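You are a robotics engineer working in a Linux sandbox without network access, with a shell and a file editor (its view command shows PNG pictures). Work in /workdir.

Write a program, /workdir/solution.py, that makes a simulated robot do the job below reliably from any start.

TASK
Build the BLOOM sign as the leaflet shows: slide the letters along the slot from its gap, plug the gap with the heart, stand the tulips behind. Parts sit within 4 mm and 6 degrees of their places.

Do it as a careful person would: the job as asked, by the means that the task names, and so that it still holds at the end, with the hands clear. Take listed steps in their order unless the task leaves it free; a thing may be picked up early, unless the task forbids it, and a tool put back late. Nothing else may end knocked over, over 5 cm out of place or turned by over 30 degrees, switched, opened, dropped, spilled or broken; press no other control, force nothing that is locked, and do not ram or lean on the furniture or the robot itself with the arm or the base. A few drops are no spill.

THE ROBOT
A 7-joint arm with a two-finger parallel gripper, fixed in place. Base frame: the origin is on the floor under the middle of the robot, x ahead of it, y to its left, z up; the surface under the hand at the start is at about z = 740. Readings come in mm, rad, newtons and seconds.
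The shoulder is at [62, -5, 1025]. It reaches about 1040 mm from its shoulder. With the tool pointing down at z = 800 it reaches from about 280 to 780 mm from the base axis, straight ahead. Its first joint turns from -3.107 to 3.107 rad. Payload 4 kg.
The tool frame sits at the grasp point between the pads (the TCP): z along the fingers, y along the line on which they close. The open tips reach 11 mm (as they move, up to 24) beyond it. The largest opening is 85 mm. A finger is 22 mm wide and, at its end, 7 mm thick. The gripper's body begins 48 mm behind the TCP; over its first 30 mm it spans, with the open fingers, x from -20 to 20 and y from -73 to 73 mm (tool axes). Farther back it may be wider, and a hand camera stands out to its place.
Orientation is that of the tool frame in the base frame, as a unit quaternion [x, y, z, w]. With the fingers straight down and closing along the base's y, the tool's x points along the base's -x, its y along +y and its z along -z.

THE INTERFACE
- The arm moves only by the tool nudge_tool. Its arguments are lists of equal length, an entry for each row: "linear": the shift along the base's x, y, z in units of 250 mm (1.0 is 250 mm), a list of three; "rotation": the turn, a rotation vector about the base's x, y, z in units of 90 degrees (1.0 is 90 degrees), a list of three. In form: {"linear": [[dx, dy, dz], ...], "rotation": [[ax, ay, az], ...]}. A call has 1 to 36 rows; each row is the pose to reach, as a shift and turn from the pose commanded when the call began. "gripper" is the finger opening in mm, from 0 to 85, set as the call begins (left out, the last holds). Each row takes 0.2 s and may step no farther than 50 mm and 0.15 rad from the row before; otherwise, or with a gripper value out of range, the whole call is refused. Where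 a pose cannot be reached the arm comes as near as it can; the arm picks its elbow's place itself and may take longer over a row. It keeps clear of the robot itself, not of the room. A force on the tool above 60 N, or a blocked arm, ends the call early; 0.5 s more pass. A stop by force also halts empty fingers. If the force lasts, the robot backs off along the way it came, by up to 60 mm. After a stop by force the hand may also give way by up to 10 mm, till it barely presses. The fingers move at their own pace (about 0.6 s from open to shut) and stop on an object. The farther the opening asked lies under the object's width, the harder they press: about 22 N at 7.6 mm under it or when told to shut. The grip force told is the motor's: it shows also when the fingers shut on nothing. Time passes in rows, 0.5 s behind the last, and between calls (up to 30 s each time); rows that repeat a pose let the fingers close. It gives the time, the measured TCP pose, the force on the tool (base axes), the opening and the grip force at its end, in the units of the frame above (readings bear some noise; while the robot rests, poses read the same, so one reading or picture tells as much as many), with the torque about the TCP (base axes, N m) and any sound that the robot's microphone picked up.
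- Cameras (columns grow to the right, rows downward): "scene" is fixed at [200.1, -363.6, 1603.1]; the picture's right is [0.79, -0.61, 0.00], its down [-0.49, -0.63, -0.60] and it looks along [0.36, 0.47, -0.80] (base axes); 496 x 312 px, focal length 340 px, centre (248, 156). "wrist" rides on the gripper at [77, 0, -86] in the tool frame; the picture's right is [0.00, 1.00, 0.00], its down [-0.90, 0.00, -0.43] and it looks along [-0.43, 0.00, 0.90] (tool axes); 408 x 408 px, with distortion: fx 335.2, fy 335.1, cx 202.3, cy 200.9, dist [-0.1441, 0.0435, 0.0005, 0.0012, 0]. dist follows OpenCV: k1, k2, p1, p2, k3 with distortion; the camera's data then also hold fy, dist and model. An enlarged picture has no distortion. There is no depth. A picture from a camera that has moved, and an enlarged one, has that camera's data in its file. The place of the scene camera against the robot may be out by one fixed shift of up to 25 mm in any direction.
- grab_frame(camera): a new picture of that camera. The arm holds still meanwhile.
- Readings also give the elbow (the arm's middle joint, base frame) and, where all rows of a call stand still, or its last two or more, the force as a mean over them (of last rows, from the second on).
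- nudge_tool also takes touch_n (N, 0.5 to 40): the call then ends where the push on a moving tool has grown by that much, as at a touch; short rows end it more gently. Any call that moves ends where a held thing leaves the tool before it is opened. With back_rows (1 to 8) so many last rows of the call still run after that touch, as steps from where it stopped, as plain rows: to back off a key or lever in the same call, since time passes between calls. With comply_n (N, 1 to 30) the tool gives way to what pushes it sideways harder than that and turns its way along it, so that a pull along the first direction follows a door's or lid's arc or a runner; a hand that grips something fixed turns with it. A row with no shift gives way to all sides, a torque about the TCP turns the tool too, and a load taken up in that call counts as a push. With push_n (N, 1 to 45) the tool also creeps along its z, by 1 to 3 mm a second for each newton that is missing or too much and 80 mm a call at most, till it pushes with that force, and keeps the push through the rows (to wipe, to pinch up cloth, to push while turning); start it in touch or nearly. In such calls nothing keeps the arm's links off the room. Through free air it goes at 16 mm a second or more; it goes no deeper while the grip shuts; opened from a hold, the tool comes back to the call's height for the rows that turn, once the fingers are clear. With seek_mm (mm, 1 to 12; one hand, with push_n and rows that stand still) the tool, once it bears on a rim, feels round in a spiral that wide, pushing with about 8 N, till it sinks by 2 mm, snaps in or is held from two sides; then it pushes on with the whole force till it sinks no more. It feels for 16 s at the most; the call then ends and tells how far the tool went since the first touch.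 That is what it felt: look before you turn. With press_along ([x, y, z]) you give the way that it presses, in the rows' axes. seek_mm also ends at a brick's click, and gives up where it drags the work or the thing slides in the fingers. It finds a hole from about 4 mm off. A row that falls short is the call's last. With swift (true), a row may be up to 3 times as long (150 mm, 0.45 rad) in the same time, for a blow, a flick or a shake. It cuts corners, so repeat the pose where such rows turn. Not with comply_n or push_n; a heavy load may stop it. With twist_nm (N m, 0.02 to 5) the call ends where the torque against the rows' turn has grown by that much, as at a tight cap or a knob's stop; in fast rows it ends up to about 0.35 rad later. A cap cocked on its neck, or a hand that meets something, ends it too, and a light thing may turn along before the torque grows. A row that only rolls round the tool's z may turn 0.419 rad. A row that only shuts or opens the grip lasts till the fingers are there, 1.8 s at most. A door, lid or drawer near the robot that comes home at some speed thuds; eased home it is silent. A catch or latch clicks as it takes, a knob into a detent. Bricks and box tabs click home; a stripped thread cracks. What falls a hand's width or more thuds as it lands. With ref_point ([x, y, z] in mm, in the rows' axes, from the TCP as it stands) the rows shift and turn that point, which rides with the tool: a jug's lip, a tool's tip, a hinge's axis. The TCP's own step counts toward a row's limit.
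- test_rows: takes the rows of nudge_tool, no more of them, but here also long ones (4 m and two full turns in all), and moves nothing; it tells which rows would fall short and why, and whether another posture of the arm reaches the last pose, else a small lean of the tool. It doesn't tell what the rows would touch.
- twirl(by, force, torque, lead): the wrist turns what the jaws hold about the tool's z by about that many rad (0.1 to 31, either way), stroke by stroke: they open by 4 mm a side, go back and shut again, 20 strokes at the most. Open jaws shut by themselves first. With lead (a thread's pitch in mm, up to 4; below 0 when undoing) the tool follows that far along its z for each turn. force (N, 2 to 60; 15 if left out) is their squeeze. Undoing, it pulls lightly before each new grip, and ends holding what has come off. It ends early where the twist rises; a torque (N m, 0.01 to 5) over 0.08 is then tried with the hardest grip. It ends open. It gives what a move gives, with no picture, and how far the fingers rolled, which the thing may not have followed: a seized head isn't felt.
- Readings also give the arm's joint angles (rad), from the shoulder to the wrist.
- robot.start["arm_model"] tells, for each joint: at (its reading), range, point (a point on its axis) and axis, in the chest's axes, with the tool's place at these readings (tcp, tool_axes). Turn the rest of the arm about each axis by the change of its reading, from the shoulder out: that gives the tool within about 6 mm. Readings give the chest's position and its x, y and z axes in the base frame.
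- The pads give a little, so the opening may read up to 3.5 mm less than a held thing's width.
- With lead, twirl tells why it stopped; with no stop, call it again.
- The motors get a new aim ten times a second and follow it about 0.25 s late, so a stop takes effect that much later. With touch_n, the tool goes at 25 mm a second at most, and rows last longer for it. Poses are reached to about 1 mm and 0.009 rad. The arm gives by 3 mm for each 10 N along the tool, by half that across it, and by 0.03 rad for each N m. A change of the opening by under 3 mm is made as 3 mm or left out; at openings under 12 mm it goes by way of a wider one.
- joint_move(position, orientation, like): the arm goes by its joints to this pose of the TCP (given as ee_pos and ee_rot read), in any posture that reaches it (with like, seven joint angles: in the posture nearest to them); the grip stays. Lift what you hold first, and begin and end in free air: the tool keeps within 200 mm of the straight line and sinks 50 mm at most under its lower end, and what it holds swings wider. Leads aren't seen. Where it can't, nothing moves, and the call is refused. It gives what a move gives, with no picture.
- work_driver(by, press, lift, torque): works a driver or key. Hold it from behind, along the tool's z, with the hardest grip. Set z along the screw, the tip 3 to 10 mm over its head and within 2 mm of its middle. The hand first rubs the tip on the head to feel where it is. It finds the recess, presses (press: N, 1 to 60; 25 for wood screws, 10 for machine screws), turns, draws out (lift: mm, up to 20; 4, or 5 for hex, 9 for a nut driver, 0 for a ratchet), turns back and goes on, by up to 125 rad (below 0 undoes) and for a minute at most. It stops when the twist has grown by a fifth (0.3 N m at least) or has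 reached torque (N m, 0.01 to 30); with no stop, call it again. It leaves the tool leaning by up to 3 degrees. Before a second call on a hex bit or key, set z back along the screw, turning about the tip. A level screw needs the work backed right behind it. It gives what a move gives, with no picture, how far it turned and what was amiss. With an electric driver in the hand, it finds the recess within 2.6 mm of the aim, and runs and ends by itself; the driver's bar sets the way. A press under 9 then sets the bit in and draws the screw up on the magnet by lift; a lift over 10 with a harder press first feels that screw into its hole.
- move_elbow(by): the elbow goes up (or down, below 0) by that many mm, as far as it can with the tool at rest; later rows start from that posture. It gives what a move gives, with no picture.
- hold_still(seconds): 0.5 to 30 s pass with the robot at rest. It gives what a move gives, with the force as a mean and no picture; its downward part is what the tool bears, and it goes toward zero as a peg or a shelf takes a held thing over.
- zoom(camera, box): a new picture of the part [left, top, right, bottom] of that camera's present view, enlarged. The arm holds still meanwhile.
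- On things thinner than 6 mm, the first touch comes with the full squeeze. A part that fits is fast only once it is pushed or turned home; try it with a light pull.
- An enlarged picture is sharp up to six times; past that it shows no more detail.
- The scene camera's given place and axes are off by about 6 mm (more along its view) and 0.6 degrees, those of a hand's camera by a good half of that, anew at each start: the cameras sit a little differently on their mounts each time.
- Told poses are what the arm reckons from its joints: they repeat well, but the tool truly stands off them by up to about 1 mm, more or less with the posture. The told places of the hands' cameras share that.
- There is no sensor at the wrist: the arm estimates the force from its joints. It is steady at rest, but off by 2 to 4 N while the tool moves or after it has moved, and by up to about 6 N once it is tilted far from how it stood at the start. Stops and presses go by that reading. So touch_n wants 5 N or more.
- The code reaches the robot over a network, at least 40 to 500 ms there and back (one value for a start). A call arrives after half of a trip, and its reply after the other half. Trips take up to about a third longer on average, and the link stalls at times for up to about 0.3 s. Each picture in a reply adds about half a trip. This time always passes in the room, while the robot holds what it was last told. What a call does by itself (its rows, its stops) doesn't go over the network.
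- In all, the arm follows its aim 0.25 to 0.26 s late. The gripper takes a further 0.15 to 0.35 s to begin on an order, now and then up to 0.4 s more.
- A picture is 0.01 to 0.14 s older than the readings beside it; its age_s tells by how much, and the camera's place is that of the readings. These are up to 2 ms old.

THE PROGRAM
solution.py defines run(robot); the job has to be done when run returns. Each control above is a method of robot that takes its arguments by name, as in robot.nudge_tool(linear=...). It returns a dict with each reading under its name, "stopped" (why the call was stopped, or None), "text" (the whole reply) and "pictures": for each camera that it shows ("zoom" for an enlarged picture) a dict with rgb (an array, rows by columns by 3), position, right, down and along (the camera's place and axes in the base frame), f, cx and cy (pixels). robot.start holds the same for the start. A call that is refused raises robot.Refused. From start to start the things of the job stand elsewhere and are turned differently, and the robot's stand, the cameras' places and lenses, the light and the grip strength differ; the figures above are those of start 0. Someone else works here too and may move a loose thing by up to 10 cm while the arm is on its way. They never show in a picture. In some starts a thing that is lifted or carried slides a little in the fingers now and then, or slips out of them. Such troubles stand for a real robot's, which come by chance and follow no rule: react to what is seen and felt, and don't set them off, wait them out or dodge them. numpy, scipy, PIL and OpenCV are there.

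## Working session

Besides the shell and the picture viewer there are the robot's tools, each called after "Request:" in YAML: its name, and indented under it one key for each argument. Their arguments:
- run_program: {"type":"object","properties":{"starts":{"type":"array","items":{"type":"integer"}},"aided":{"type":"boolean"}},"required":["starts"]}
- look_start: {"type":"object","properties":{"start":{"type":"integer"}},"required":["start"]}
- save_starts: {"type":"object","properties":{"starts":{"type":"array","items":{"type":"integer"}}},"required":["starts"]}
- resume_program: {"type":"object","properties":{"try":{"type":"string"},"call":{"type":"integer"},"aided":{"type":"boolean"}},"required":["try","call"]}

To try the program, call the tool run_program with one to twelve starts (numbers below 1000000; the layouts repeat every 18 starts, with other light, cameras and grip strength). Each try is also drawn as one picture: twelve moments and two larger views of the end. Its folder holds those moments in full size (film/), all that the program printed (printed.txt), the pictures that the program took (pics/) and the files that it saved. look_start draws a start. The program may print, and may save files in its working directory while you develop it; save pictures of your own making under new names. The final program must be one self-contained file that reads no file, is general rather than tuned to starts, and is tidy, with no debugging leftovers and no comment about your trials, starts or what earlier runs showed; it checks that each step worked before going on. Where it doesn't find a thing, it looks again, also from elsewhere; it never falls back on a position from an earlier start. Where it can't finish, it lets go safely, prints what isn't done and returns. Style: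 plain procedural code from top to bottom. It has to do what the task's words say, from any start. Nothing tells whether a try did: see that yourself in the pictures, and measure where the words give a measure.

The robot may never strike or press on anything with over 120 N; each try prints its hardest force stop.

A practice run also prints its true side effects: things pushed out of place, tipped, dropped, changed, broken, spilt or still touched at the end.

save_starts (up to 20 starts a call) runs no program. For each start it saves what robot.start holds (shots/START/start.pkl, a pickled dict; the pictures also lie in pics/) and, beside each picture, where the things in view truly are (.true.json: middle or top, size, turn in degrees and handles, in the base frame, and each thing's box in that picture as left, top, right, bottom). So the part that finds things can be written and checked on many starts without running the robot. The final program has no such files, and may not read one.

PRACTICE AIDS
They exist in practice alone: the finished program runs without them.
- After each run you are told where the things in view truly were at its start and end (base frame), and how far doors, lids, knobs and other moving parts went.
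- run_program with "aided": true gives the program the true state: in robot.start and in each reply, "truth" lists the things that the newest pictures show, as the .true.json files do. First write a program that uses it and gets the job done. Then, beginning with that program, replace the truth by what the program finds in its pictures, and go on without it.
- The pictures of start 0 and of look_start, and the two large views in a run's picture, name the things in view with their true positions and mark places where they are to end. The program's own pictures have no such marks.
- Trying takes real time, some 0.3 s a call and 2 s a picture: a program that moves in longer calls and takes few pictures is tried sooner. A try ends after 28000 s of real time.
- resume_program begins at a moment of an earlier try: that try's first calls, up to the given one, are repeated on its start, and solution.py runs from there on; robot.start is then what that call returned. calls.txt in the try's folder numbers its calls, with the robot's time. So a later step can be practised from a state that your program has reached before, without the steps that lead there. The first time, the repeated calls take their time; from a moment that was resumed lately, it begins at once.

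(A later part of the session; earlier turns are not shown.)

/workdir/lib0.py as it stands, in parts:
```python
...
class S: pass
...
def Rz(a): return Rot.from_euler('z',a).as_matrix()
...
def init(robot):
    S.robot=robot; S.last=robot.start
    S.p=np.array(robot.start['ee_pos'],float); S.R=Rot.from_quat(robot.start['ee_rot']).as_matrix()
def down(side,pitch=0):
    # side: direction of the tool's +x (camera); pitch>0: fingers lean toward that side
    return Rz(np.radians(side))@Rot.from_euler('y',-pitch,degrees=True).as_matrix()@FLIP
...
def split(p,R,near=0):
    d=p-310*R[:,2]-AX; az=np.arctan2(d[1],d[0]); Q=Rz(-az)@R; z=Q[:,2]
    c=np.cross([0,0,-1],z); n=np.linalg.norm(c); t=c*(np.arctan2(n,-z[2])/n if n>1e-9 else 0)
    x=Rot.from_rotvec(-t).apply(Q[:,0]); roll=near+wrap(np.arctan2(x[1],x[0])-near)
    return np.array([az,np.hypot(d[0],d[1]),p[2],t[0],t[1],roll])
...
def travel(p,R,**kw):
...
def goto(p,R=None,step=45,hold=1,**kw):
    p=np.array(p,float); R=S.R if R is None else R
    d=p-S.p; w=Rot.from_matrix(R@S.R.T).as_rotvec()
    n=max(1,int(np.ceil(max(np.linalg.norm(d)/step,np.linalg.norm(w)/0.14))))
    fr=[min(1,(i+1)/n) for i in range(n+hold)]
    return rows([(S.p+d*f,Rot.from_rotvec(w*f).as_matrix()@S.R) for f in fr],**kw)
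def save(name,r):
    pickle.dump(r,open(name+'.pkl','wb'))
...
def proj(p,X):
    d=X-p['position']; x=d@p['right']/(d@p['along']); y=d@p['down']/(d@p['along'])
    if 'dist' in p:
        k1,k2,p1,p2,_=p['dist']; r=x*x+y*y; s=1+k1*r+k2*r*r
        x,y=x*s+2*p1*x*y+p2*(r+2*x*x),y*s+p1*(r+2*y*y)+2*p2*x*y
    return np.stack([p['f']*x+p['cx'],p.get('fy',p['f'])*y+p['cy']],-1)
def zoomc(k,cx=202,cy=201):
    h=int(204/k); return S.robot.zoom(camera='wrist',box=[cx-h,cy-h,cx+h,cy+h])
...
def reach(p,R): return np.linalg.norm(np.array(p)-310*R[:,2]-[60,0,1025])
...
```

View /workdir/v/a.png

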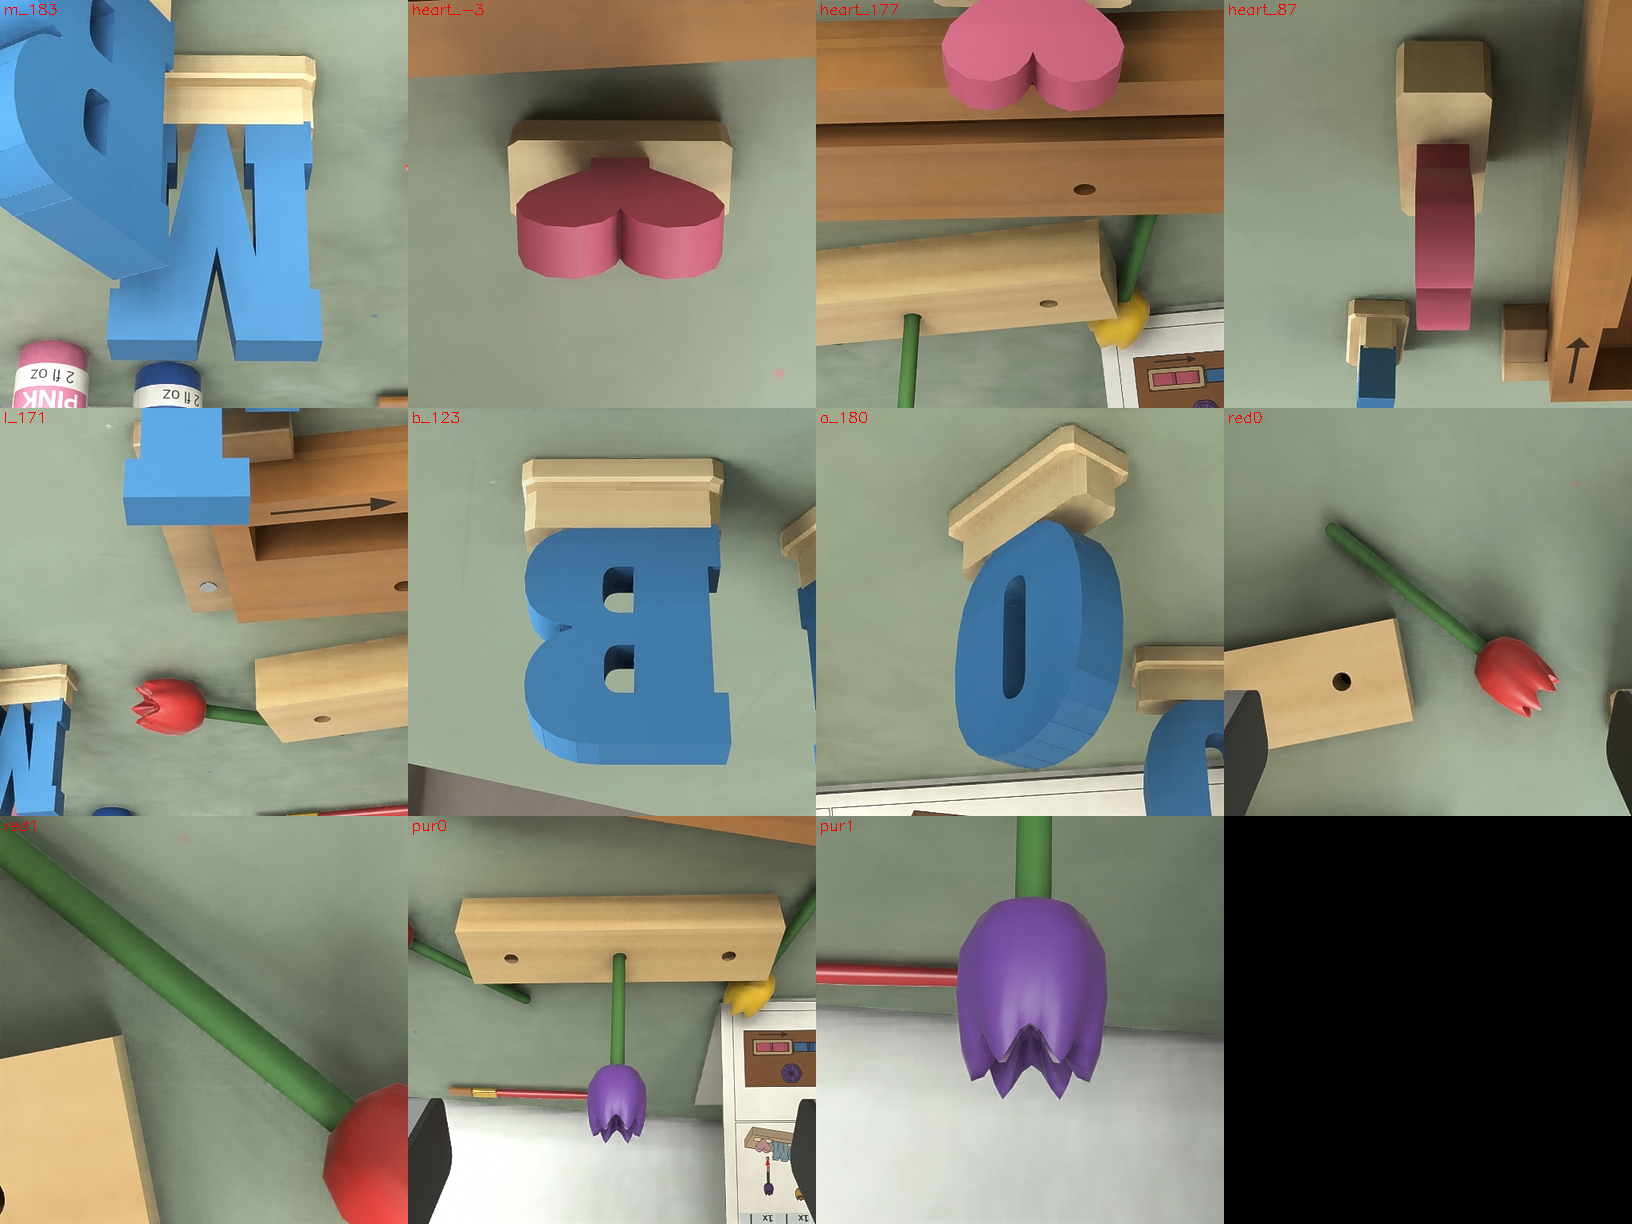

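View /workdir/v/b.png

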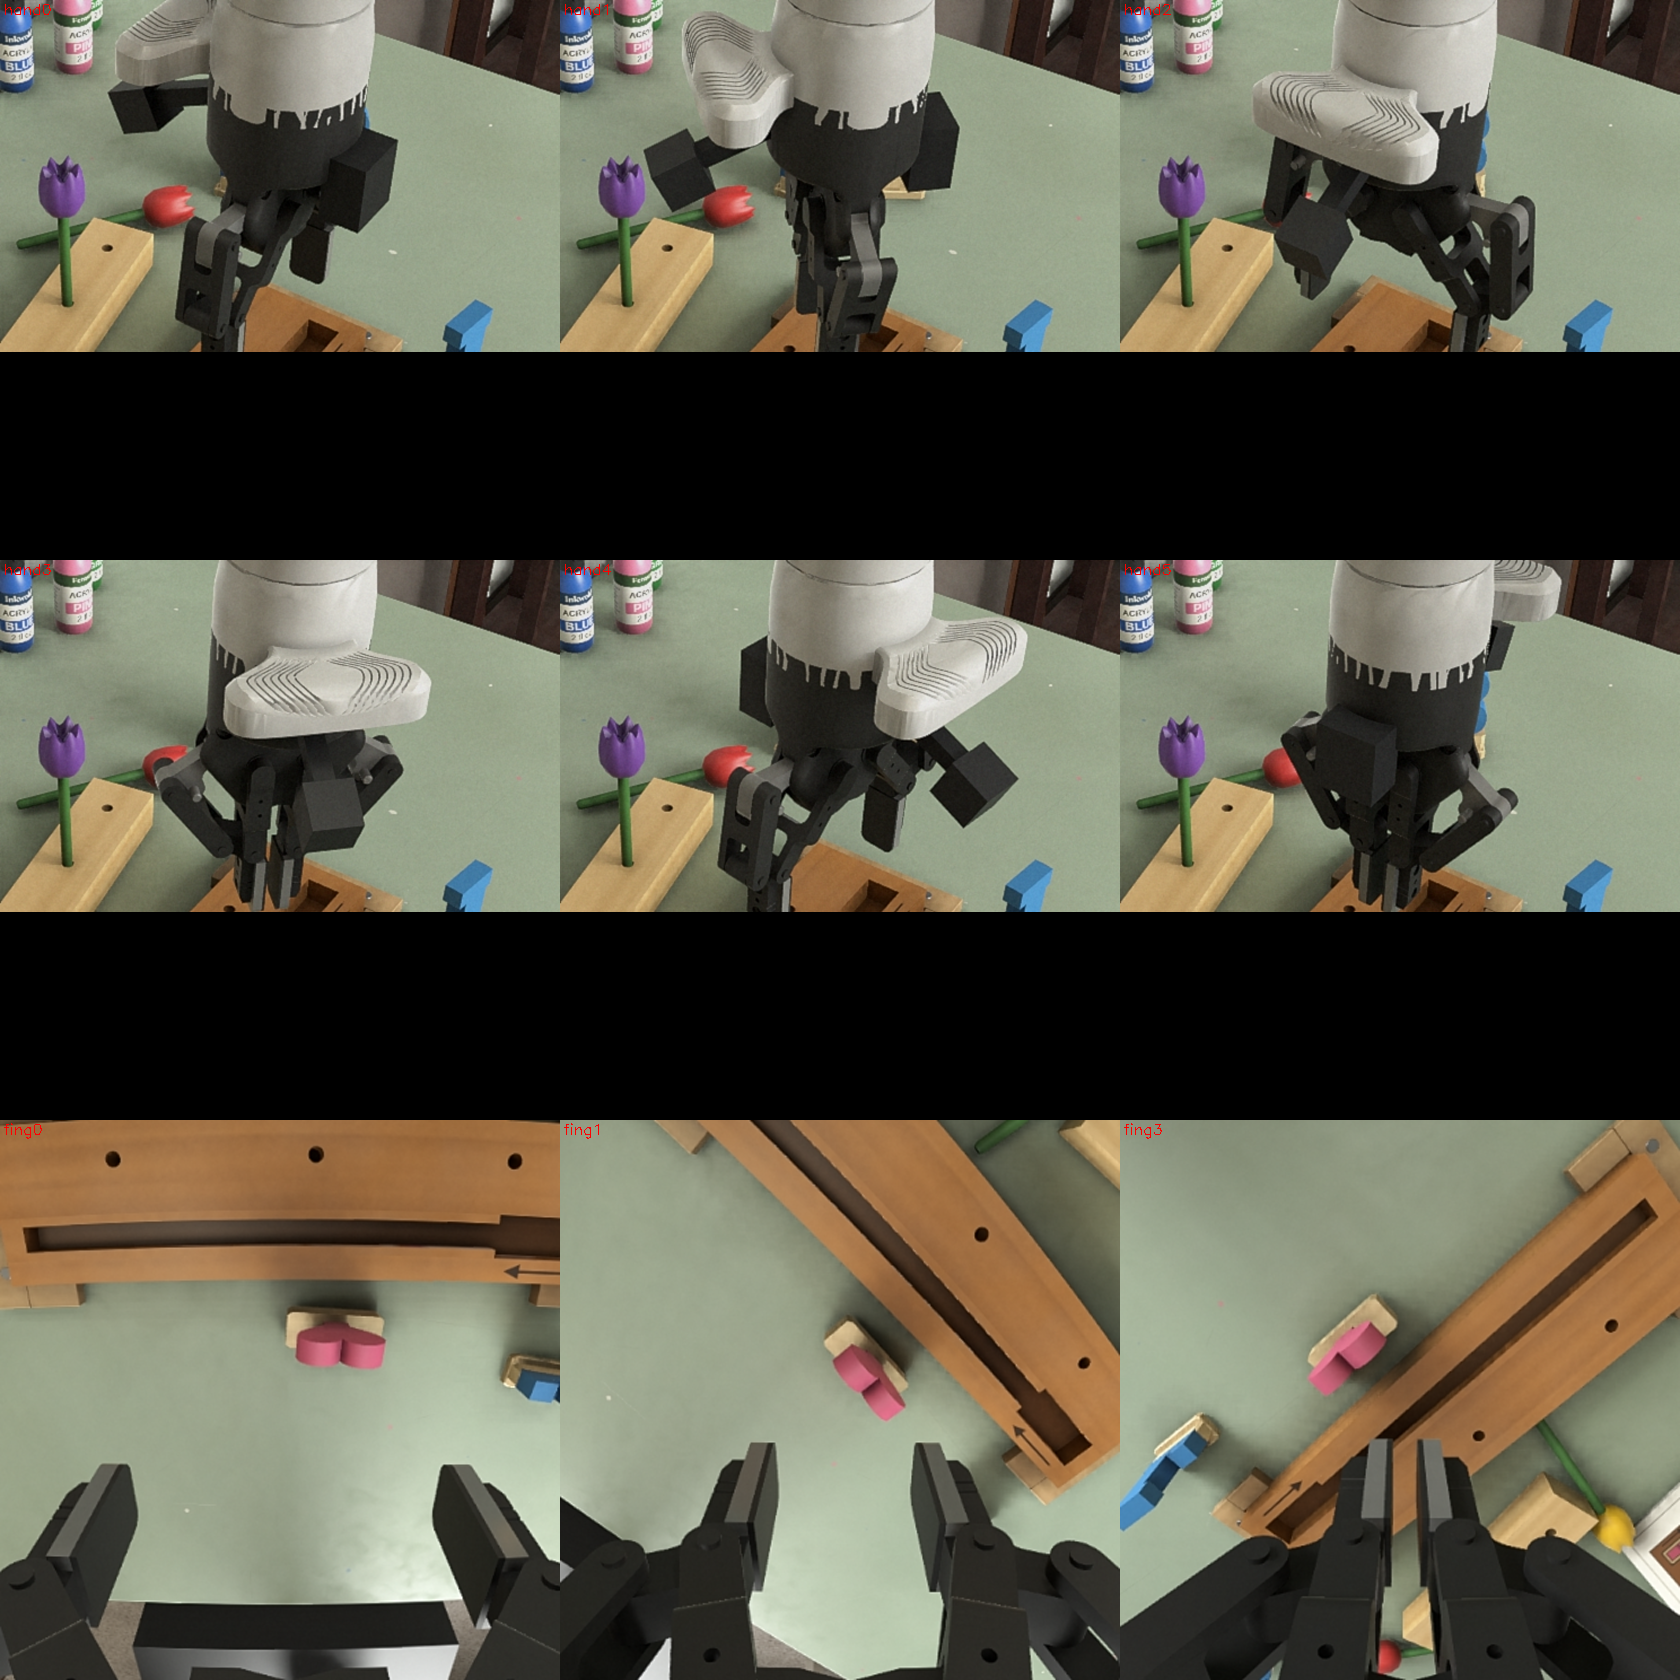

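```bash
cd /workdir; cat > cal.py <<'E'
import pickle,cv2,numpy as np,glob
from scipy.spatial.transform import Rotation as Rot
from scipy.optimize import least_squares
from scipy import ndimage as ni
from lib0 import proj
R0='runs/005_start7/'
def load(f):
    r=pickle.load(open(f,'rb')); p=dict(list(r['pictures'].values())[0]); p['r']=r; return p
def ray(p,uv):
    q=np.array([[(uv[0]-p['cx'])/p['f'],(uv[1]-p['cy'])/p.get('fy',p['f'])]])
    if 'dist' in p: q=cv2.undistortPoints(q[None],np.eye(3),np.array(p['dist'],float))[0]
    return np.array([q[0,0],q[0,1],1])
def hole(p,c):
    X,Y=np.meshgrid(np.arange(-14,14,.1),np.arange(-14,14,.1)); W=np.stack([c[0]+X,c[1]+Y,c[2]+0*X],-1)
    uv=proj(p,W).astype('f4')
    if uv.min()<0 or uv.max()>407: return None
    im=cv2.remap(p['rgb'],uv[...,0],uv[...,1],cv2.INTER_CUBIC)[...,0].astype(float)
    m=im<0.6*np.median(im); n,lab,st,ce=cv2.connectedComponentsWithStats(m.astype('u1'))
    if n!=2: return None
    d=2*np.sqrt(st[1,4]/np.pi)*.1
    if not 7.5<d<9.5: return None
    return proj(p,np.array([c[0]-14+ce[1,0]*.1,c[1]-14+ce[1,1]*.1,c[2]])),d
def fix(p,x):
    A=np.stack([p['right'],p['down'],p['along']],1); q=dict(p); q['position']=p['position']+A@x[:3]
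    B=A@Rot.from_rotvec(x[3:6]/300).as_matrix(); q['right'],q['down'],q['along']=B.T; return q
if __name__=='__main__':
  for pre in [['cal','cbl'],['calz','cblz'],['cal'],['cbl']]:
    obs=[]
    for n in pre:
      for j in range(6):
        p=load(R0+f'{n}{j}.pkl')
        if j==0: print(n,p['f'],p['cx'],p['cy'],p['r'].keys() if n=='calz' else '')
        for k in (-1,0,1):
            h=hole(p,[614,40-112*k,770])
            if h: obs.append((p,k,h[0],n+str(j),h[1]))
    def res(x):
        o=[]
        for p,k,uv,_,_ in obs:
            X=x[6:9]+k*x[10]*np.array([np.cos(x[9]),np.sin(x[9]),0])
            o+=list((proj(fix(p,x),X)-uv)*np.linalg.norm(X-p['position'])/p['f'])
        return np.r_[o,x[:3]/3*.1,x[3:6]/1.5*.1]
    s=least_squares(res,np.r_[np.zeros(6),614,40,770,-np.pi/2,112]); print(pre,len(obs),s.x.round(3),'rms',s.fun[:-6].std().round(3),'d',np.mean([o[4] for o in obs]))
    if pre[0]=='calz': np.save('x7.npy',s.x)
    if len(pre)==2:
      for o,r in zip(obs,s.fun[:-6].reshape(-1,2)): print(o[3],o[1],r.round(2),end='; ')
      print()
E
python3 cal.py
```

```text
cal 335.2 202.3 200.9 
cbl 335.2 202.3 200.9 
['cal', 'cbl'] 30 [-1.18200e+00 -3.55000e-01 -3.62100e+00  2.33000e-01 -1.17800e+00
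 -7.17000e-01  6.15274e+02  4.03990e+01  7.66178e+02 -1.57000e+00
  1.12274e+02] rms 0.116 d 8.083213607855457
cal0 -1 [-0.11  0.1 ]; cal0 0 [-0.02 -0.01]; cal0 1 [ 0.  -0.1]; cal1 -1 [0.04 0.03]; cal1 0 [0.06 0.01]; cal2 -1 [0.   0.12]; cal2 0 [-0.03  0.23]; cal2 1 [0.13 0.21]; cal3 -1 [-0.2  -0.14]; cal3 0 [-0.1  -0.06]; cal3 1 [-0.1 -0.1]; cal4 0 [0.08 0.08]; cal4 1 [ 0.17 -0.01]; cal5 -1 [-0.13  0.02]; cal5 0 [-0.04 -0.08]; cal5 1 [ 0.14 -0.16]; cbl0 0 [-0.22  0.15]; cbl0 1 [-0.13  0.13]; cbl1 -1 [0.07 0.14]; cbl1 0 [0.16 0.12]; cbl2 -1 [ 0.16 -0.35]; cbl2 0 [ 0.08 -0.17]; cbl2 1 [ 0.07 -0.05]; cbl3 -1 [-0.07 -0.07]; cbl3 0 [ 0.01 -0.  ]; cbl3 1 [ 0.05 -0.04]; cbl4 0 [0.01 0.15]; cbl4 1 [0.05 0.04]; cbl5 -1 [-0.08 -0.05]; cbl5 0 [-0.04 -0.15]; 
calz 320.7 205.0 204.1 dict_keys(['stopped', 'text', '0.96 times; it has an f, cx and cy of its own', 'truth', 'pictures'])
cblz 1697.1 256.7 305.9 
['calz', 'cblz'] 20 [-1.90400e+00 -1.00000e-03 -2.29500e+00  3.39000e-01 -5.19000e-01
 -5.87000e-01  6.15128e+02  4.03560e+01  7.68053e+02 -1.56900e+00
  1.11126e+02] rms 0.127 d 8.11886059225468
calz0 -1 [-0.07  0.01]; calz0 0 [ 0.01 -0.  ]; calz0 1 [-0.01 -0.06]; calz1 -1 [ 0.07 -0.06]; calz1 0 [ 0.13 -0.09]; calz2 -1 [-0.01  0.22]; calz2 0 [0.07 0.21]; calz2 1 [0.08 0.24]; calz3 -1 [-0.17 -0.16]; calz3 0 [-0.06 -0.04]; calz3 1 [-0.05 -0.07]; calz4 0 [0.15 0.05]; calz4 1 [0.14 0.03]; calz5 -1 [-0.13 -0.05]; calz5 0 [ 0.03 -0.07]; calz5 1 [ 0.08 -0.09]; cblz0 0 [-0.32  0.25]; cblz2 0 [ 0.09 -0.28]; cblz3 0 [-0.01 -0.14]; cblz4 0 [-0.02  0.09]; 
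cal 335.2 202.3 200.9 
['cal'] 16 [-1.00000e+00  8.04000e-01 -1.15000e+00  5.76000e-01 -1.28900e+00
 -9.71000e-01  6.14970e+02  4.03680e+01  7.70695e+02 -1.56900e+00
  1.09753e+02] rms 0.099 d 8.084658234973201
cbl 335.2 202.3 200.9 
['cbl'] 14 [-1.32700e+00  1.58000e+00 -8.18000e-01  1.92000e-01 -9.98000e-01
 -2.58000e-01  6.14694e+02  4.04120e+01  7.72991e+02 -1.57200e+00
  1.07987e+02] rms 0.115 d 8.08156260543518
```

```bash
cd /workdir; cat lib0.py > solution.py; cat >> solution.py <<'E'
def st(tag):
    r=S.last; print('  ',tag,r['stopped'],'err',np.round(np.array(r['ee_pos'])-S.p,1),'pos',r['ee_pos'],'F',r['force'],'T',r['ft_torque'],'w',r['gripper_width'],r['grasp_force'],[l for l in r['text'].split('\n') if not any(l.startswith(k) for k in ('time','ee_','force','ft_','grip','grasp','joint','elbow','chest','mean'))])
def tr(name):
    r=S.robot.grab_frame(camera='wrist'); S.n+=1; save('w%02d_%s'%(S.n,name.split()[-1]),r)
    o=[t for t in r['truth'] if name in t['name']]
    print('   truth',[(t['centre'],t['yaw'],t['tilt']) for t in o]); return o
def run(robot):
    init(robot); S.n=0
    P=np.array([590,-60,770.]); pyaw=-90; A=Rz(np.radians(pyaw))
    W=lambda x,y,z: P+A@[x,y,z]
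    T=robot.start['truth']
    for k,t in enumerate([T[0],T[1],T[2],T[3],T[4],T[5]]):
        c=np.array(t['centre']); c[2]=740; az=np.degrees(np.arctan2(c[1],c[0]-60)); print(t['name'])
        h=48 if k==5 else 58
        flip=0 if abs((t['yaw']-az+180)%360-180)<90 else 180
        off=-8 if k==1 else 0
        g=c+Rz(np.radians(t['yaw']))@[off,0,h]
        R=down(t['yaw']+flip)
        if reach(g,R)>725: print('far',reach(g,R))
        travel(S.p*[1,1,0]+[0,0,930],S.R)
        travel(g+[0,0,110],R,gripper=38); tr(t['name'])
        goto(g,step=25); st('down')
        goto(g,gripper=0,hold=0); st('shut')
        goto(g+[0,0,110]); st('lift'); tr(t['name'])
        R=down(pyaw+flip)
        q=W(140+off,-18,h+15); travel(q+[0,0,60],R); goto(q); st('over'); tr(t['name'])
        goto(q+[0,0,-10]); goto(q+[0,0,-45],touch_n=6,step=10); st('in'); tr(t['name'])
        goto(S.p,hold=3); st('rest')
        goto(S.p+[0,0,1.5],gripper=26,hold=3); st('open'); tr(t['name'])
        if k<5:
            goto(S.p,gripper=0,hold=0); st('shut')
            z=S.p[2]-770
            e=-144+56*k+off
            for x in np.arange(120+off,e+10,-60):
                goto(W(x,-18,z),step=10); st('slide')
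            goto(W(e+10,-18,z),step=10); st('slide')
            goto(W(e-6,-18,z),touch_n=8,step=4); st('end'); tr(t['name'])
            goto(S.p,gripper=30,hold=3); st('open')
        goto(S.p+[0,0,80]); tr(t['name'])
    for t,x in zip([T[6],T[7],T[8]],[-112,0,112]):
        print(t['name'])
        c=np.array(t['centre']); az=np.degrees(np.arctan2(c[1],c[0]-60))
        R=down(-120,-25); g=c+[0,0,52]-8*R[:,2]
        travel(S.p*[1,1,0]+[0,0,960],S.R)
        travel(g+[0,0,90],R,gripper=50); tr(t['name'])
        goto(g,step=25); st('down'); tr(t['name'])
        goto(g,gripper=0,hold=0); st('shut'); tr(t['name'])
        goto(g+[0,0,40],step=10); st('lift'); o=tr(t['name'])
        save('z_'+t['name'][:3],zoomc(2))
        q=W(x,24,0)+[0,0,72+8]+S.p-o[0]['centre']
        goto(q); st('over'); tr(t['name'])
        save('zz_'+t['name'][:3],zoomc(2))
        goto(q+[0,0,-40],touch_n=5,step=10); st('in'); tr(t['name'])
        goto(S.p,gripper=50,hold=3); st('open'); goto(S.p+[0,0,80]);  tr(t['name'])
E
```

```text
(no output)
```

Request:
run_program:
  starts: [10]
  aided: true

```text
start 10: the program ran to its end; ended at 261 s after 202 calls; force stops 0; side effects: none; picture: runs/006_start10/film.png
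truly, at the start (base frame, mm): sign letter b middle [592.0, -489.0, 782.0], turned 17.0 degrees; sign letter l middle [461.0, -224.0, 782.0], turned 103.0 degrees; sign letter o middle [696.0, 213.0, 781.0], turned -15.0 degrees; sign letter o middle [558.0, 171.0, 781.0], turned 163.0 degrees; sign letter m middle [702.0, -328.0, 782.0], turned -124.0 degrees; heart block middle [379.0, 110.0, 771.0], turned 78.0 degrees; red wooden tulip middle [698.0, -172.0, 818.0], turned -92.0 degrees; yellow wooden tulip middle [703.0, -32.0, 818.0], turned -92.0 degrees; purple wooden tulip middle [701.0, -102.0, 818.0], turned -92.0 degrees
truly, at the end (base frame, mm): sign letter b middle [571.0, 85.0, 794.0], turned -90.0 degrees; sign letter l middle [571.0, 29.0, 794.0], turned -90.0 degrees; sign letter o middle [571.0, -27.0, 793.0], turned -90.0 degrees; sign letter o middle [571.0, -82.0, 793.0], turned -90.0 degrees; sign letter m middle [570.0, -138.0, 794.0], turned -90.0 degrees; heart block middle [571.0, -200.0, 783.0], turned -90.0 degrees; red wooden tulip middle [615.0, 55.0, 820.0], turned -91.0 degrees; yellow wooden tulip middle [717.0, 70.0, 751.0], turned -26.0 degrees; purple wooden tulip middle [613.0, -171.0, 820.0], turned -92.0 degrees; drying block middle [699.0, -100.0, 755.0], turned -92.0 degrees; slotted sign plinth middle [589.0, -59.0, 755.0], turned -90.0 degrees; lettering brush middle [990.0, -180.0, 745.0], turned -84.0 degrees
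7.0, 1)]
   over None err [-0.6  0.5 -0.6] pos [611.7, -64.4, 909.7] F [0.0, 0.0, 0.1] T [0.07, -0.07, -0.18] w 30.8 33.6 []
   truth [([613.0, -59.0, 851.0], -87.0, 1)]
STOP stopped in row 2: the force on the tool changed by as much as was asked; the commanded pose now lies on the row's line, as far along as the tool got [612.4, -64.9, 900.8] [-0.4, -0.5, 0.6]
   in stopped in row 2: the force on the tool changed by as much as was asked; the commanded pose now lies on the row's line, as far along as the tool got err [0. 0. 0.] pos [612.4, -64.9, 900.8] F [-0.4, -0.5, 0.6] T [-0.11, -0.19, -0.04] w 30.8 33.6 ["stopped in row 2: the force on the tool changed by as much as was asked; the commanded pose now lies on the row's line, as far along as the tool got"]
   truth [([613.0, -60.0, 842.0], -87.0, 2)]
   open None err [-0.1  0.   0. ] pos [612.3, -64.9, 900.8] F [-0.4, -0.5, 0.6] T [-0.09, -0.2, -0.04] w 49.9 0.1 []
   truth [([717.0, 70.0, 751.0], -26.0, 85)]
purple wooden tulip
   truth [([700.0, -102.0, 818.0], -92.0, 2)]
   down None err [-0.6  0.6 -0.1] pos [698.7, -104.3, 877.2] F [0.0, -0.4, 1.1] T [0.08, -0.31, -0.01] w 49.9 0.1 []
   truth [([700.0, -102.0, 818.0], -92.0, 2)]
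   shut None err [-0.5  0.4  0.4] pos [698.8, -104.5, 877.7] F [-0.1, -0.6, 1.2] T [0.14, -0.31, 0.0] w 31.2 34.1 []
   truth [([699.0, -101.0, 818.0], -92.0, 1)]
   lift None err [-0.3  0.   0.1] pos [699.0, -104.9, 917.4] F [-0.2, -0.9, -1.5] T [0.07, -0.22, -0.11] w 31.2 33.9 []
   truth [([699.0, -101.0, 858.0], -92.0, 1)]
   over None err [-0.9 -0.4  0.8] pos [613.4, -176.3, 910.1] F [0.0, 0.1, -0.7] T [0.09, -0.08, -0.07] w 31.2 33.5 []
   truth [([614.0, -173.0, 850.0], -92.0, 1)]
STOP stopped in row 4: the force on the tool changed by as much as was asked; the commanded pose now lies on the row's line, as far along as the tool got [613.5, -175.8, 879.4] [-1.2, -0.8, 0.9]
   in stopped in row 4: the force on the tool changed by as much as was asked; the commanded pose now lies on the row's line, as far along as the tool got err [0. 0. 0.] pos [613.5, -175.8, 879.4] F [-1.2, -0.8, 0.9] T [0.2, -0.26, -0.15] w 31.2 34.0 ["stopped in row 4: the force on the tool changed by as much as was asked; the commanded pose now lies on the row's line, as far along as the tool got"]
   truth [([614.0, -172.0, 820.0], -92.0, 1)]
   open None err [0. 0. 0.] pos [613.5, -175.8, 879.4] F [-0.9, -0.7, 0.5] T [0.2, -0.27, -0.15] w 50.4 0.1 []
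   truth [([613.0, -171.0, 820.0], -92.0, 0)]
```

```bash
cd /workdir; R=runs/006_start10; grep -v ^STOP $R/printed.txt | sed -e 's/stopped in row.*got err/TOUCH err/' -e 's/\["stopped.*//' | head -150
```

```text
sign letter b
far 727.3472348197936
SHORT [ 592. -489.  908.] time_s: 7.2
ee_pos: [578.1, -486.3, 908.7]
ee_rot: [0.996, 0.084, 0.004, 0.001]
force: [0.1, -0.4, -1.4]
ft_torque: [0.17, -0.2, -0.13]
gripper_width: 38.5
grasp_force: 0.1
joint angles: [-0.763, 1.3, -0.52, 0.037, 0.511, 1.805, 0.911]
elbow: [347.9, -284.1, 1139.9]
out of reach, approached as far as the arm can: row 25 (row 25: joint 4 at its end (1 is at the shoulder); short by 15.0 mm and 0.122 rad)
joints allow a turn about the tool's z of: [3.84, -2.094]
chest position: [-0.0, -0.0, 1024.8]
chest axes: [[1.0, 0.0, 0.0], [0.0, 1.0, 0.0], [0.0, 0.0, 1.0]]
   truth [([592.0, -489.0, 782.0], 17.0, 0)]
   down None err [-0.7  0.  -0.2] pos [591.3, -489.0, 797.8] F [0.8, 0.5, -0.4] T [0.05, -0.06, -0.08] w 38.5 0.0 []
   shut None err [-0.4  0.1  0.5] pos [591.6, -488.9, 798.5] F [-0.1, 1.2, -0.3] T [-0.11, -0.24, -0.13] w 14.1 33.6 []
SHORT [ 592. -489.  908.] time_s: 12.6
ee_pos: [590.8, -488.2, 870.3]
ee_rot: [0.997, 0.083, 0.003, 0.003]
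force: [-0.7, -1.5, -1.4]
ft_torque: [0.26, -0.07, 0.02]
gripper_width: 14.1
grasp_force: 33.6
joint angles: [-0.749, 1.354, -0.429, 0.03, 0.428, 1.752, 0.902]
elbow: [357.1, -284.0, 1117.9]
out of reach, approached as far as the arm can: row 3 (row 3: joint 4 at its end (1 is at the shoulder); short by 37.0 mm and 0.0 rad)
joints allow a turn about the tool's z of: [3.84, -2.094]
chest position: [-0.0, -0.0, 1024.8]
chest axes: [[1.0, 0.0, 0.0], [0.0, 1.0, 0.0], [0.0, 0.0, 1.0]]
   lift None err [0. 0. 0.] pos [590.8, -488.2, 870.3] F [-0.7, -1.5, -1.4] T [0.26, -0.07, 0.02] w 14.1 33.6 ['out of reach, approached as far as the arm can: row 3 (row 3: joint 4 at its end (1 is at the shoulder); short by 37.0 mm and 0.0 rad)']
   truth [([591.0, -488.0, 854.0], 9.0, 0)]
   over None err [0.4 0.2 0.2] pos [572.4, -199.8, 843.2] F [0.6, -0.2, -0.7] T [-0.02, -0.18, 0.03] w 14.1 33.8 []
   truth [([571.0, -201.0, 827.0], -90.0, 0)]
   in TOUCH err [0. 0. 0.] pos [572.4, -200.0, 810.2] F [1.2, -0.4, 1.3] T [-0.01, -0.04, 0.09] w 14.1 33.8 
   truth [([571.0, -201.0, 794.0], -91.0, 0)]
   rest None err [0.1 0.  0. ] pos [572.5, -200.0, 810.2] F [1.0, -0.5, 1.3] T [-0.02, -0.02, 0.08] w 14.1 34.4 []
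   open None err [-0.1  0.  -0.3] pos [572.3, -200.0, 811.4] F [-0.8, -0.8, -0.4] T [0.09, -0.09, 0.07] w 26.0 0.0 []
   truth [([571.0, -201.0, 794.0], -91.0, 0)]
   shut None err [-0.1  0.  -0.5] pos [572.3, -200.0, 811.2] F [-0.6, -0.8, -0.7] T [0.09, -0.15, 0.07] w 14.1 33.8 []
   slide None err [ 0.   0.  -0.3] pos [572.0, -180.0, 811.4] F [1.8, -2.0, -1.1] T [0.24, 0.01, -0.02] w 14.1 33.8 []
   slide None err [-0.3  0.6 -0.4] pos [571.7, -119.4, 811.3] F [0.8, -1.4, 0.4] T [0.38, -0.19, 0.05] w 14.1 33.7 []
   slide None err [-0.3  0.8 -0.3] pos [571.7, -59.2, 811.4] F [2.0, -0.1, -0.2] T [0.3, -0.11, 0.09] w 14.1 33.9 []
   slide None err [-0.3  0.  -0.1] pos [571.7, -0.0, 811.6] F [3.6, -2.1, -1.2] T [0.32, -0.07, 0.02] w 14.1 33.9 []
   slide None err [-0.5  0.1 -0.3] pos [571.5, 60.1, 811.4] F [0.6, -0.6, 0.5] T [0.06, -0.16, 0.03] w 14.1 34.2 []
   slide None err [-0.6 -0.2 -0.3] pos [571.4, 73.8, 811.4] F [1.5, -1.2, -0.7] T [0.12, -0.13, 0.0] w 14.1 34.1 []
   end None err [-0.4 -3.4  0. ] pos [571.6, 86.6, 811.7] F [0.1, -6.5, 1.6] T [0.18, -0.17, 0.2] w 14.1 33.9 []
   truth [([571.0, 85.0, 794.0], -90.0, 1)]
   open None err [-0.5 -3.4  0. ] pos [571.5, 86.6, 811.7] F [0.0, -2.2, 0.2] T [0.38, -0.15, 0.14] w 29.9 0.1 []
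   truth [([571.0, 85.0, 794.0], -90.0, 0)]
sign letter l
   truth [([461.0, -224.0, 782.0], 103.0, 0)]
   down None err [-0.8  0.3  0. ] pos [462.0, -231.5, 798.0] F [-0.6, -1.1, -0.2] T [0.13, -0.16, 0.07] w 38.1 0.2 []
   shut None err [-0.8  0.4 -0.1] pos [462.0, -231.4, 797.9] F [-0.8, -0.7, 0.0] T [0.1, -0.19, 0.02] w 14.1 33.5 []
   lift None err [-0.6 -0.1  0.6] pos [462.2, -231.9, 908.6] F [0.6, -0.3, -1.0] T [0.02, 0.02, 0.02] w 14.1 33.7 []
   truth [([460.0, -225.0, 892.0], 103.0, 0)]
   over None err [-0.7  0.6 -0.5] pos [571.3, -191.4, 842.5] F [1.2, 0.0, -2.3] T [0.11, -0.01, -0.04] w 13.6 33.8 []
   truth [([571.0, -198.0, 827.0], -90.0, 0)]
   in TOUCH err [0. 0. 0.] pos [571.6, -191.9, 809.7] F [-0.1, -0.7, 0.6] T [0.18, 0.07, -0.03] w 13.6 33.5 
   truth [([571.0, -199.0, 794.0], -90.0, 0)]
   rest None err [ 0.  -0.1  0. ] pos [571.6, -192.0, 809.7] F [0.1, -0.7, 0.3] T [0.18, 0.04, -0.04] w 13.6 33.8 []
   open None err [ 0.  -0.1 -0.5] pos [571.6, -192.0, 810.7] F [0.2, -1.3, 0.1] T [0.25, -0.12, -0.02] w 25.5 0.0 []
   truth [([571.0, -199.0, 794.0], -90.0, 0)]
   shut None err [-0.1 -0.1 -0.7] pos [571.5, -192.0, 810.5] F [-0.1, -1.3, 0.4] T [0.25, -0.15, 0.01] w 13.6 34.1 []
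   slide None err [-0.4  0.  -0.5] pos [571.6, -172.0, 810.7] F [0.1, -1.9, -0.8] T [0.43, -0.13, 0.06] w 13.6 33.3 []
   slide None err [-0.2  0.  -0.4] pos [571.8, -112.0, 810.8] F [0.3, -1.5, -1.1] T [0.36, -0.05, 0.09] w 13.6 33.9 []
   slide None err [-0.1 -0.5  0. ] pos [571.9, -52.5, 811.2] F [0.1, -0.7, -0.6] T [0.05, -0.01, 0.01] w 13.6 33.8 []
   slide None err [-0.2  0.2  0. ] pos [571.8, 8.2, 811.2] F [-0.5, -2.5, -1.0] T [0.36, -0.3, 0.0] w 13.6 33.6 []
   slide None err [-0.5 -0.4 -0.1] pos [571.5, 25.6, 811.1] F [0.9, -1.3, -0.8] T [0.3, 0.01, -0.01] w 13.6 34.1 []
   end None err [-0.1 -4.9 -0.2] pos [571.9, 37.1, 811.0] F [0.8, -7.4, -0.9] T [0.07, 0.07, -0.13] w 13.6 33.7 []
   truth [([571.0, 30.0, 794.0], -90.0, 1)]
   open None err [-0.1 -5.  -0.2] pos [571.9, 37.0, 811.0] F [0.5, -1.6, -1.3] T [0.3, 0.07, -0.09] w 29.7 0.0 []
   truth [([571.0, 29.0, 794.0], -90.0, 0)]
sign letter o
   truth [([696.0, 213.0, 781.0], -15.0, 0), ([558.0, 171.0, 781.0], 163.0, 0)]
   down None err [-0.3 -0.3 -0.3] pos [695.7, 212.7, 797.7] F [-1.4, 0.9, 0.3] T [-0.09, -0.23, 0.0] w 37.6 0.1 []
   shut None err [-0.3 -0.2 -0.3] pos [695.7, 212.8, 797.7] F [-1.3, 1.0, 0.3] T [-0.1, -0.22, 0.0] w 13.6 34.0 []
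   lift None err [0.2 0.1 0.1] pos [696.2, 213.1, 908.1] F [0.3, -0.9, -1.1] T [0.17, -0.09, -0.04] w 13.6 34.1 []
   truth [([696.0, 213.0, 892.0], -15.0, 0), ([558.0, 171.0, 781.0], 163.0, 0)]
   over None err [ 0.  -0.5  0. ] pos [572.0, -200.5, 843.0] F [-0.8, -0.1, -1.3] T [0.05, -0.16, -0.03] w 13.6 34.0 []
   truth [([571.0, -201.0, 827.0], -90.0, 0), ([558.0, 171.0, 781.0], 163.0, 0)]
   in TOUCH err [0. 0. 0.] pos [571.9, -200.3, 809.6] F [0.0, -0.2, 1.2] T [0.04, -0.16, 0.07] w 13.6 33.9 
   truth [([571.0, -200.0, 793.0], -90.0, 0), ([558.0, 171.0, 781.0], 163.0, 0)]
   rest None err [0. 0. 0.] pos [571.9, -200.3, 809.6] F [0.1, -0.2, 1.0] T [0.06, -0.17, 0.07] w 13.6 33.5 []
   open None err [ 0.1  0.  -0.5] pos [572.0, -200.3, 810.6] F [0.3, -0.7, 0.2] T [0.19, -0.11, 0.05] w 26.4 0.0 []
   truth [([571.0, -200.0, 793.0], -90.0, 0), ([558.0, 171.0, 781.0], 163.0, 0)]
   shut None err [ 0.1  0.  -0.6] pos [572.0, -200.3, 810.5] F [0.5, -0.6, 0.2] T [0.19, -0.1, 0.05] w 13.6 33.5 []
   slide None err [ 0.  -0.1 -0.6] pos [572.0, -180.1, 810.5] F [0.4, -0.4, -0.8] T [-0.04, -0.09, -0.09] w 13.6 33.7 []
   slide None err [-0.2  0.3 -0.7] pos [571.8, -119.7, 810.4] F [-0.7, -2.3, -0.8] T [0.51, -0.17, -0.05] w 13.6 33.8 []
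   slide None err [ 0.  -0.2 -0.4] pos [572.0, -60.2, 810.7] F [1.5, -1.2, 0.1] T [0.26, 0.14, 0.02] w 13.6 34.0 []
   slide None err [ 0.2  0.3 -0.8] pos [572.2, -37.7, 810.3] F [0.4, -0.6, -0.7] T [0.14, -0.11, 0.09] w 13.6 33.7 []
   end None err [-0.1 -3.2 -0.3] pos [571.9, -25.2, 810.8] F [1.1, -6.2, -0.7] T [0.11, -0.08, -0.06] w 13.6 33.9 []
   truth [([571.0, -26.0, 794.0], -90.0, 1), ([558.0, 171.0, 781.0], 163.0, 0)]
   open None err [-0.1 -3.3 -0.2] pos [571.9, -25.3, 810.9] F [1.0, -2.0, -0.5] T [0.37, -0.07, -0.05] w 30.4 0.0 []
   truth [([571.0, -27.0, 793.0], -90.0, 0), ([558.0, 171.0, 781.0], 163.0, 0)]
sign letter o
   truth [([571.0, -27.0, 793.0], -90.0, 0), ([558.0, 171.0, 781.0], 163.0, 0)]
   down None err [ 0.3  0.  -0.3] pos [558.3, 171.0, 797.7] F [0.8, -1.2, -0.2] T [0.27, 0.0, 0.11] w 38.5 0.1 []
   shut None err [0.4 0.  0. ] pos [558.4, 171.0, 798.0] F [0.7, -1.1, 0.0] T [0.29, -0.03, 0.1] w 13.6 33.6 []
   lift None err [ 0.5  0.2 -0.2] pos [558.5, 171.2, 907.8] F [0.2, -0.9, -0.7] T [0.05, -0.06, -0.03] w 13.6 33.9 []
   truth [([571.0, -27.0, 793.0], -90.0, 0), ([558.0, 171.0, 891.0], 163.0, 0)]
   over None err [ 0.3  0.4 -0.9] pos [572.3, -199.6, 842.1] F [-0.9, -0.8, -0.1] T [0.25, -0.18, 0.04] w 13.6 34.3 []
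   truth [([571.0, -27.0, 793.0], -90.0, 0), ([571.0, -199.0, 826.0], -90.0, 0)]
   in TOUCH err [0. 0. 0.] pos [572.5, -199.9, 809.9] F [0.5, 0.3, 0.4] T [-0.05, 0.03, 0.15] w 13.6 33.6 
   truth [([571.0, -27.0, 793.0], -90.0, 0), ([572.0, -199.0, 793.0], -90.0, 0)]
   rest None err [ 0.  -0.2  0. ] pos [572.5, -200.1, 809.9] F [0.7, 0.3, 0.0] T [-0.04, 0.02, 0.15] w 13.6 34.4 []
   open None err [-0.4  0.1 -0.3] pos [572.1, -199.8, 811.1] F [1.1, -0.1, -0.6] T [-0.02, 0.09, 0.1] w 26.4 0.0 []
   truth [([571.0, -27.0, 793.0], -90.0, 0), ([571.0, -199.0, 793.0], -90.0, 0)]
   shut None err [-0.4  0.1 -0.4] pos [572.1, -199.8, 811.0] F [1.2, -0.1, -0.7] T [-0.03, 0.07, 0.1] w 13.6 33.7 []
   slide None err [-0.4  0.4 -0.4] pos [571.6, -179.6, 811.0] F [0.0, -0.4, -0.8] T [0.11, -0.03, -0.06] w 13.6 33.6 []
   slide None err [-0.3  0.  -0.5] pos [571.7, -120.0, 810.9] F [0.9, -1.5, -1.6] T [0.31, -0.07, -0.02] w 13.6 33.9 []
   slide None err [-0.6  0.7 -0.4] pos [571.4, -93.3, 811.0] F [0.3, -1.8, 0.0] T [0.54, -0.13, -0.06] w 13.6 34.1 []
   end None err [-0.3 -4.  -0.1] pos [571.7, -82.0, 811.3] F [0.7, -5.9, -0.3] T [-0.02, -0.06, 0.02] w 13.6 33.7 []
   truth [([571.0, -26.0, 793.0], -90.0, 0), ([571.0, -82.0, 794.0], -90.0, 1)]
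   open None err [-0.4 -4.2 -0.1] pos [571.6, -82.2, 811.3] F [0.0, -1.5, -0.7] T [0.26, -0.15, 0.03] w 30.4 0.1 []
   truth [([571.0, -27.0, 793.0], -90.0, 0), ([571.0, -82.0, 793.0], -90.0, 0)]
sign letter m
far 725.6975954211231
SHORT [ 702. -328.  908.] time_s: 156.4
ee_pos: [697.1, -316.9, 907.7]
ee_rot: [0.878, 0.478, 0.003, 0.002]
force: [0.6, 0.1, -0.5]
ft_torque: [-0.01, 0.03, -0.06]
gripper_width: 38.5
grasp_force: 0.0
joint angles: [-0.471, 1.297, -0.452, 0.042, 0.445, 1.799, 1.447]
elbow: [418.0, -188.9, 1141.0]
out of reach, approached as far as the arm can: row 7 (row 7: joint 4 at its end (1 is at the shoulder); short by 12.0 mm and 0.017 rad)
joints allow a turn about the tool's z of: [4.363, -1.571]
chest position: [-0.0, -0.0, 1024.8]
chest axes: [[1.0, 0.0, 0.0], [0.0, 1.0, 0.0], [0.0, 0.0, 1.0]]
   truth [([702.0, -328.0, 782.0], -124.0, 0)]
   down None err [-0.7  0.4  0.1] pos [701.3, -327.6, 798.1] F [-0.1, -0.3, -0.1] T [0.0, -0.05, 0.15] w 38.5 0.0 []
   shut None err [ 0.2 -0.2  0.3] pos [702.2, -328.2, 798.3] F [0.4, 0.4, -0.6] T [-0.15, -0.19, 0.0] w 14.1 34.0 []
SHORT [ 702. -328.  908.] time_s: 161.6
ee_pos: [701.1, -327.1, 884.0]
ee_rot: [0.879, 0.478, 0.005, 0.005]
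force: [0.3, -0.7, -1.2]
ft_torque: [0.11, 0.01, -0.04]
gripper_width: 14.1
grasp_force: 33.7
joint angles: [-0.48, 1.328, -0.325, 0.04, 0.319, 1.761, 1.463]
elbow: [418.8, -193.0, 1128.0]
out of reach, approached as far as the arm can: row 3 (row 3: joint 4 at its end (1 is at the shoulder); short by 25.0 mm and 0.0 rad)
joints allow a turn about the tool's z of: [4.538, -1.571]
chest position: [-0.0, -0.0, 1024.8]
chest axes: [[1.0, 0.0, 0.0], [0.0, 1.0, 0.0], [0.0, 0.0, 1.0]]
   lift None err [0. 0. 0.] pos [701.1, -327.1, 884.0] F [0.3, -0.7, -1.2] T [0.11, 0.01, -0.04] w 14.1 33.7 ['out of reach, approached as far as the arm can: row 3 (row 3: joint 4 at its end (1 is at the shoulder); short by 25.0 mm and 0.0 rad)']
   truth [([701.0, -327.0, 868.0], -124.0, 1)]
```

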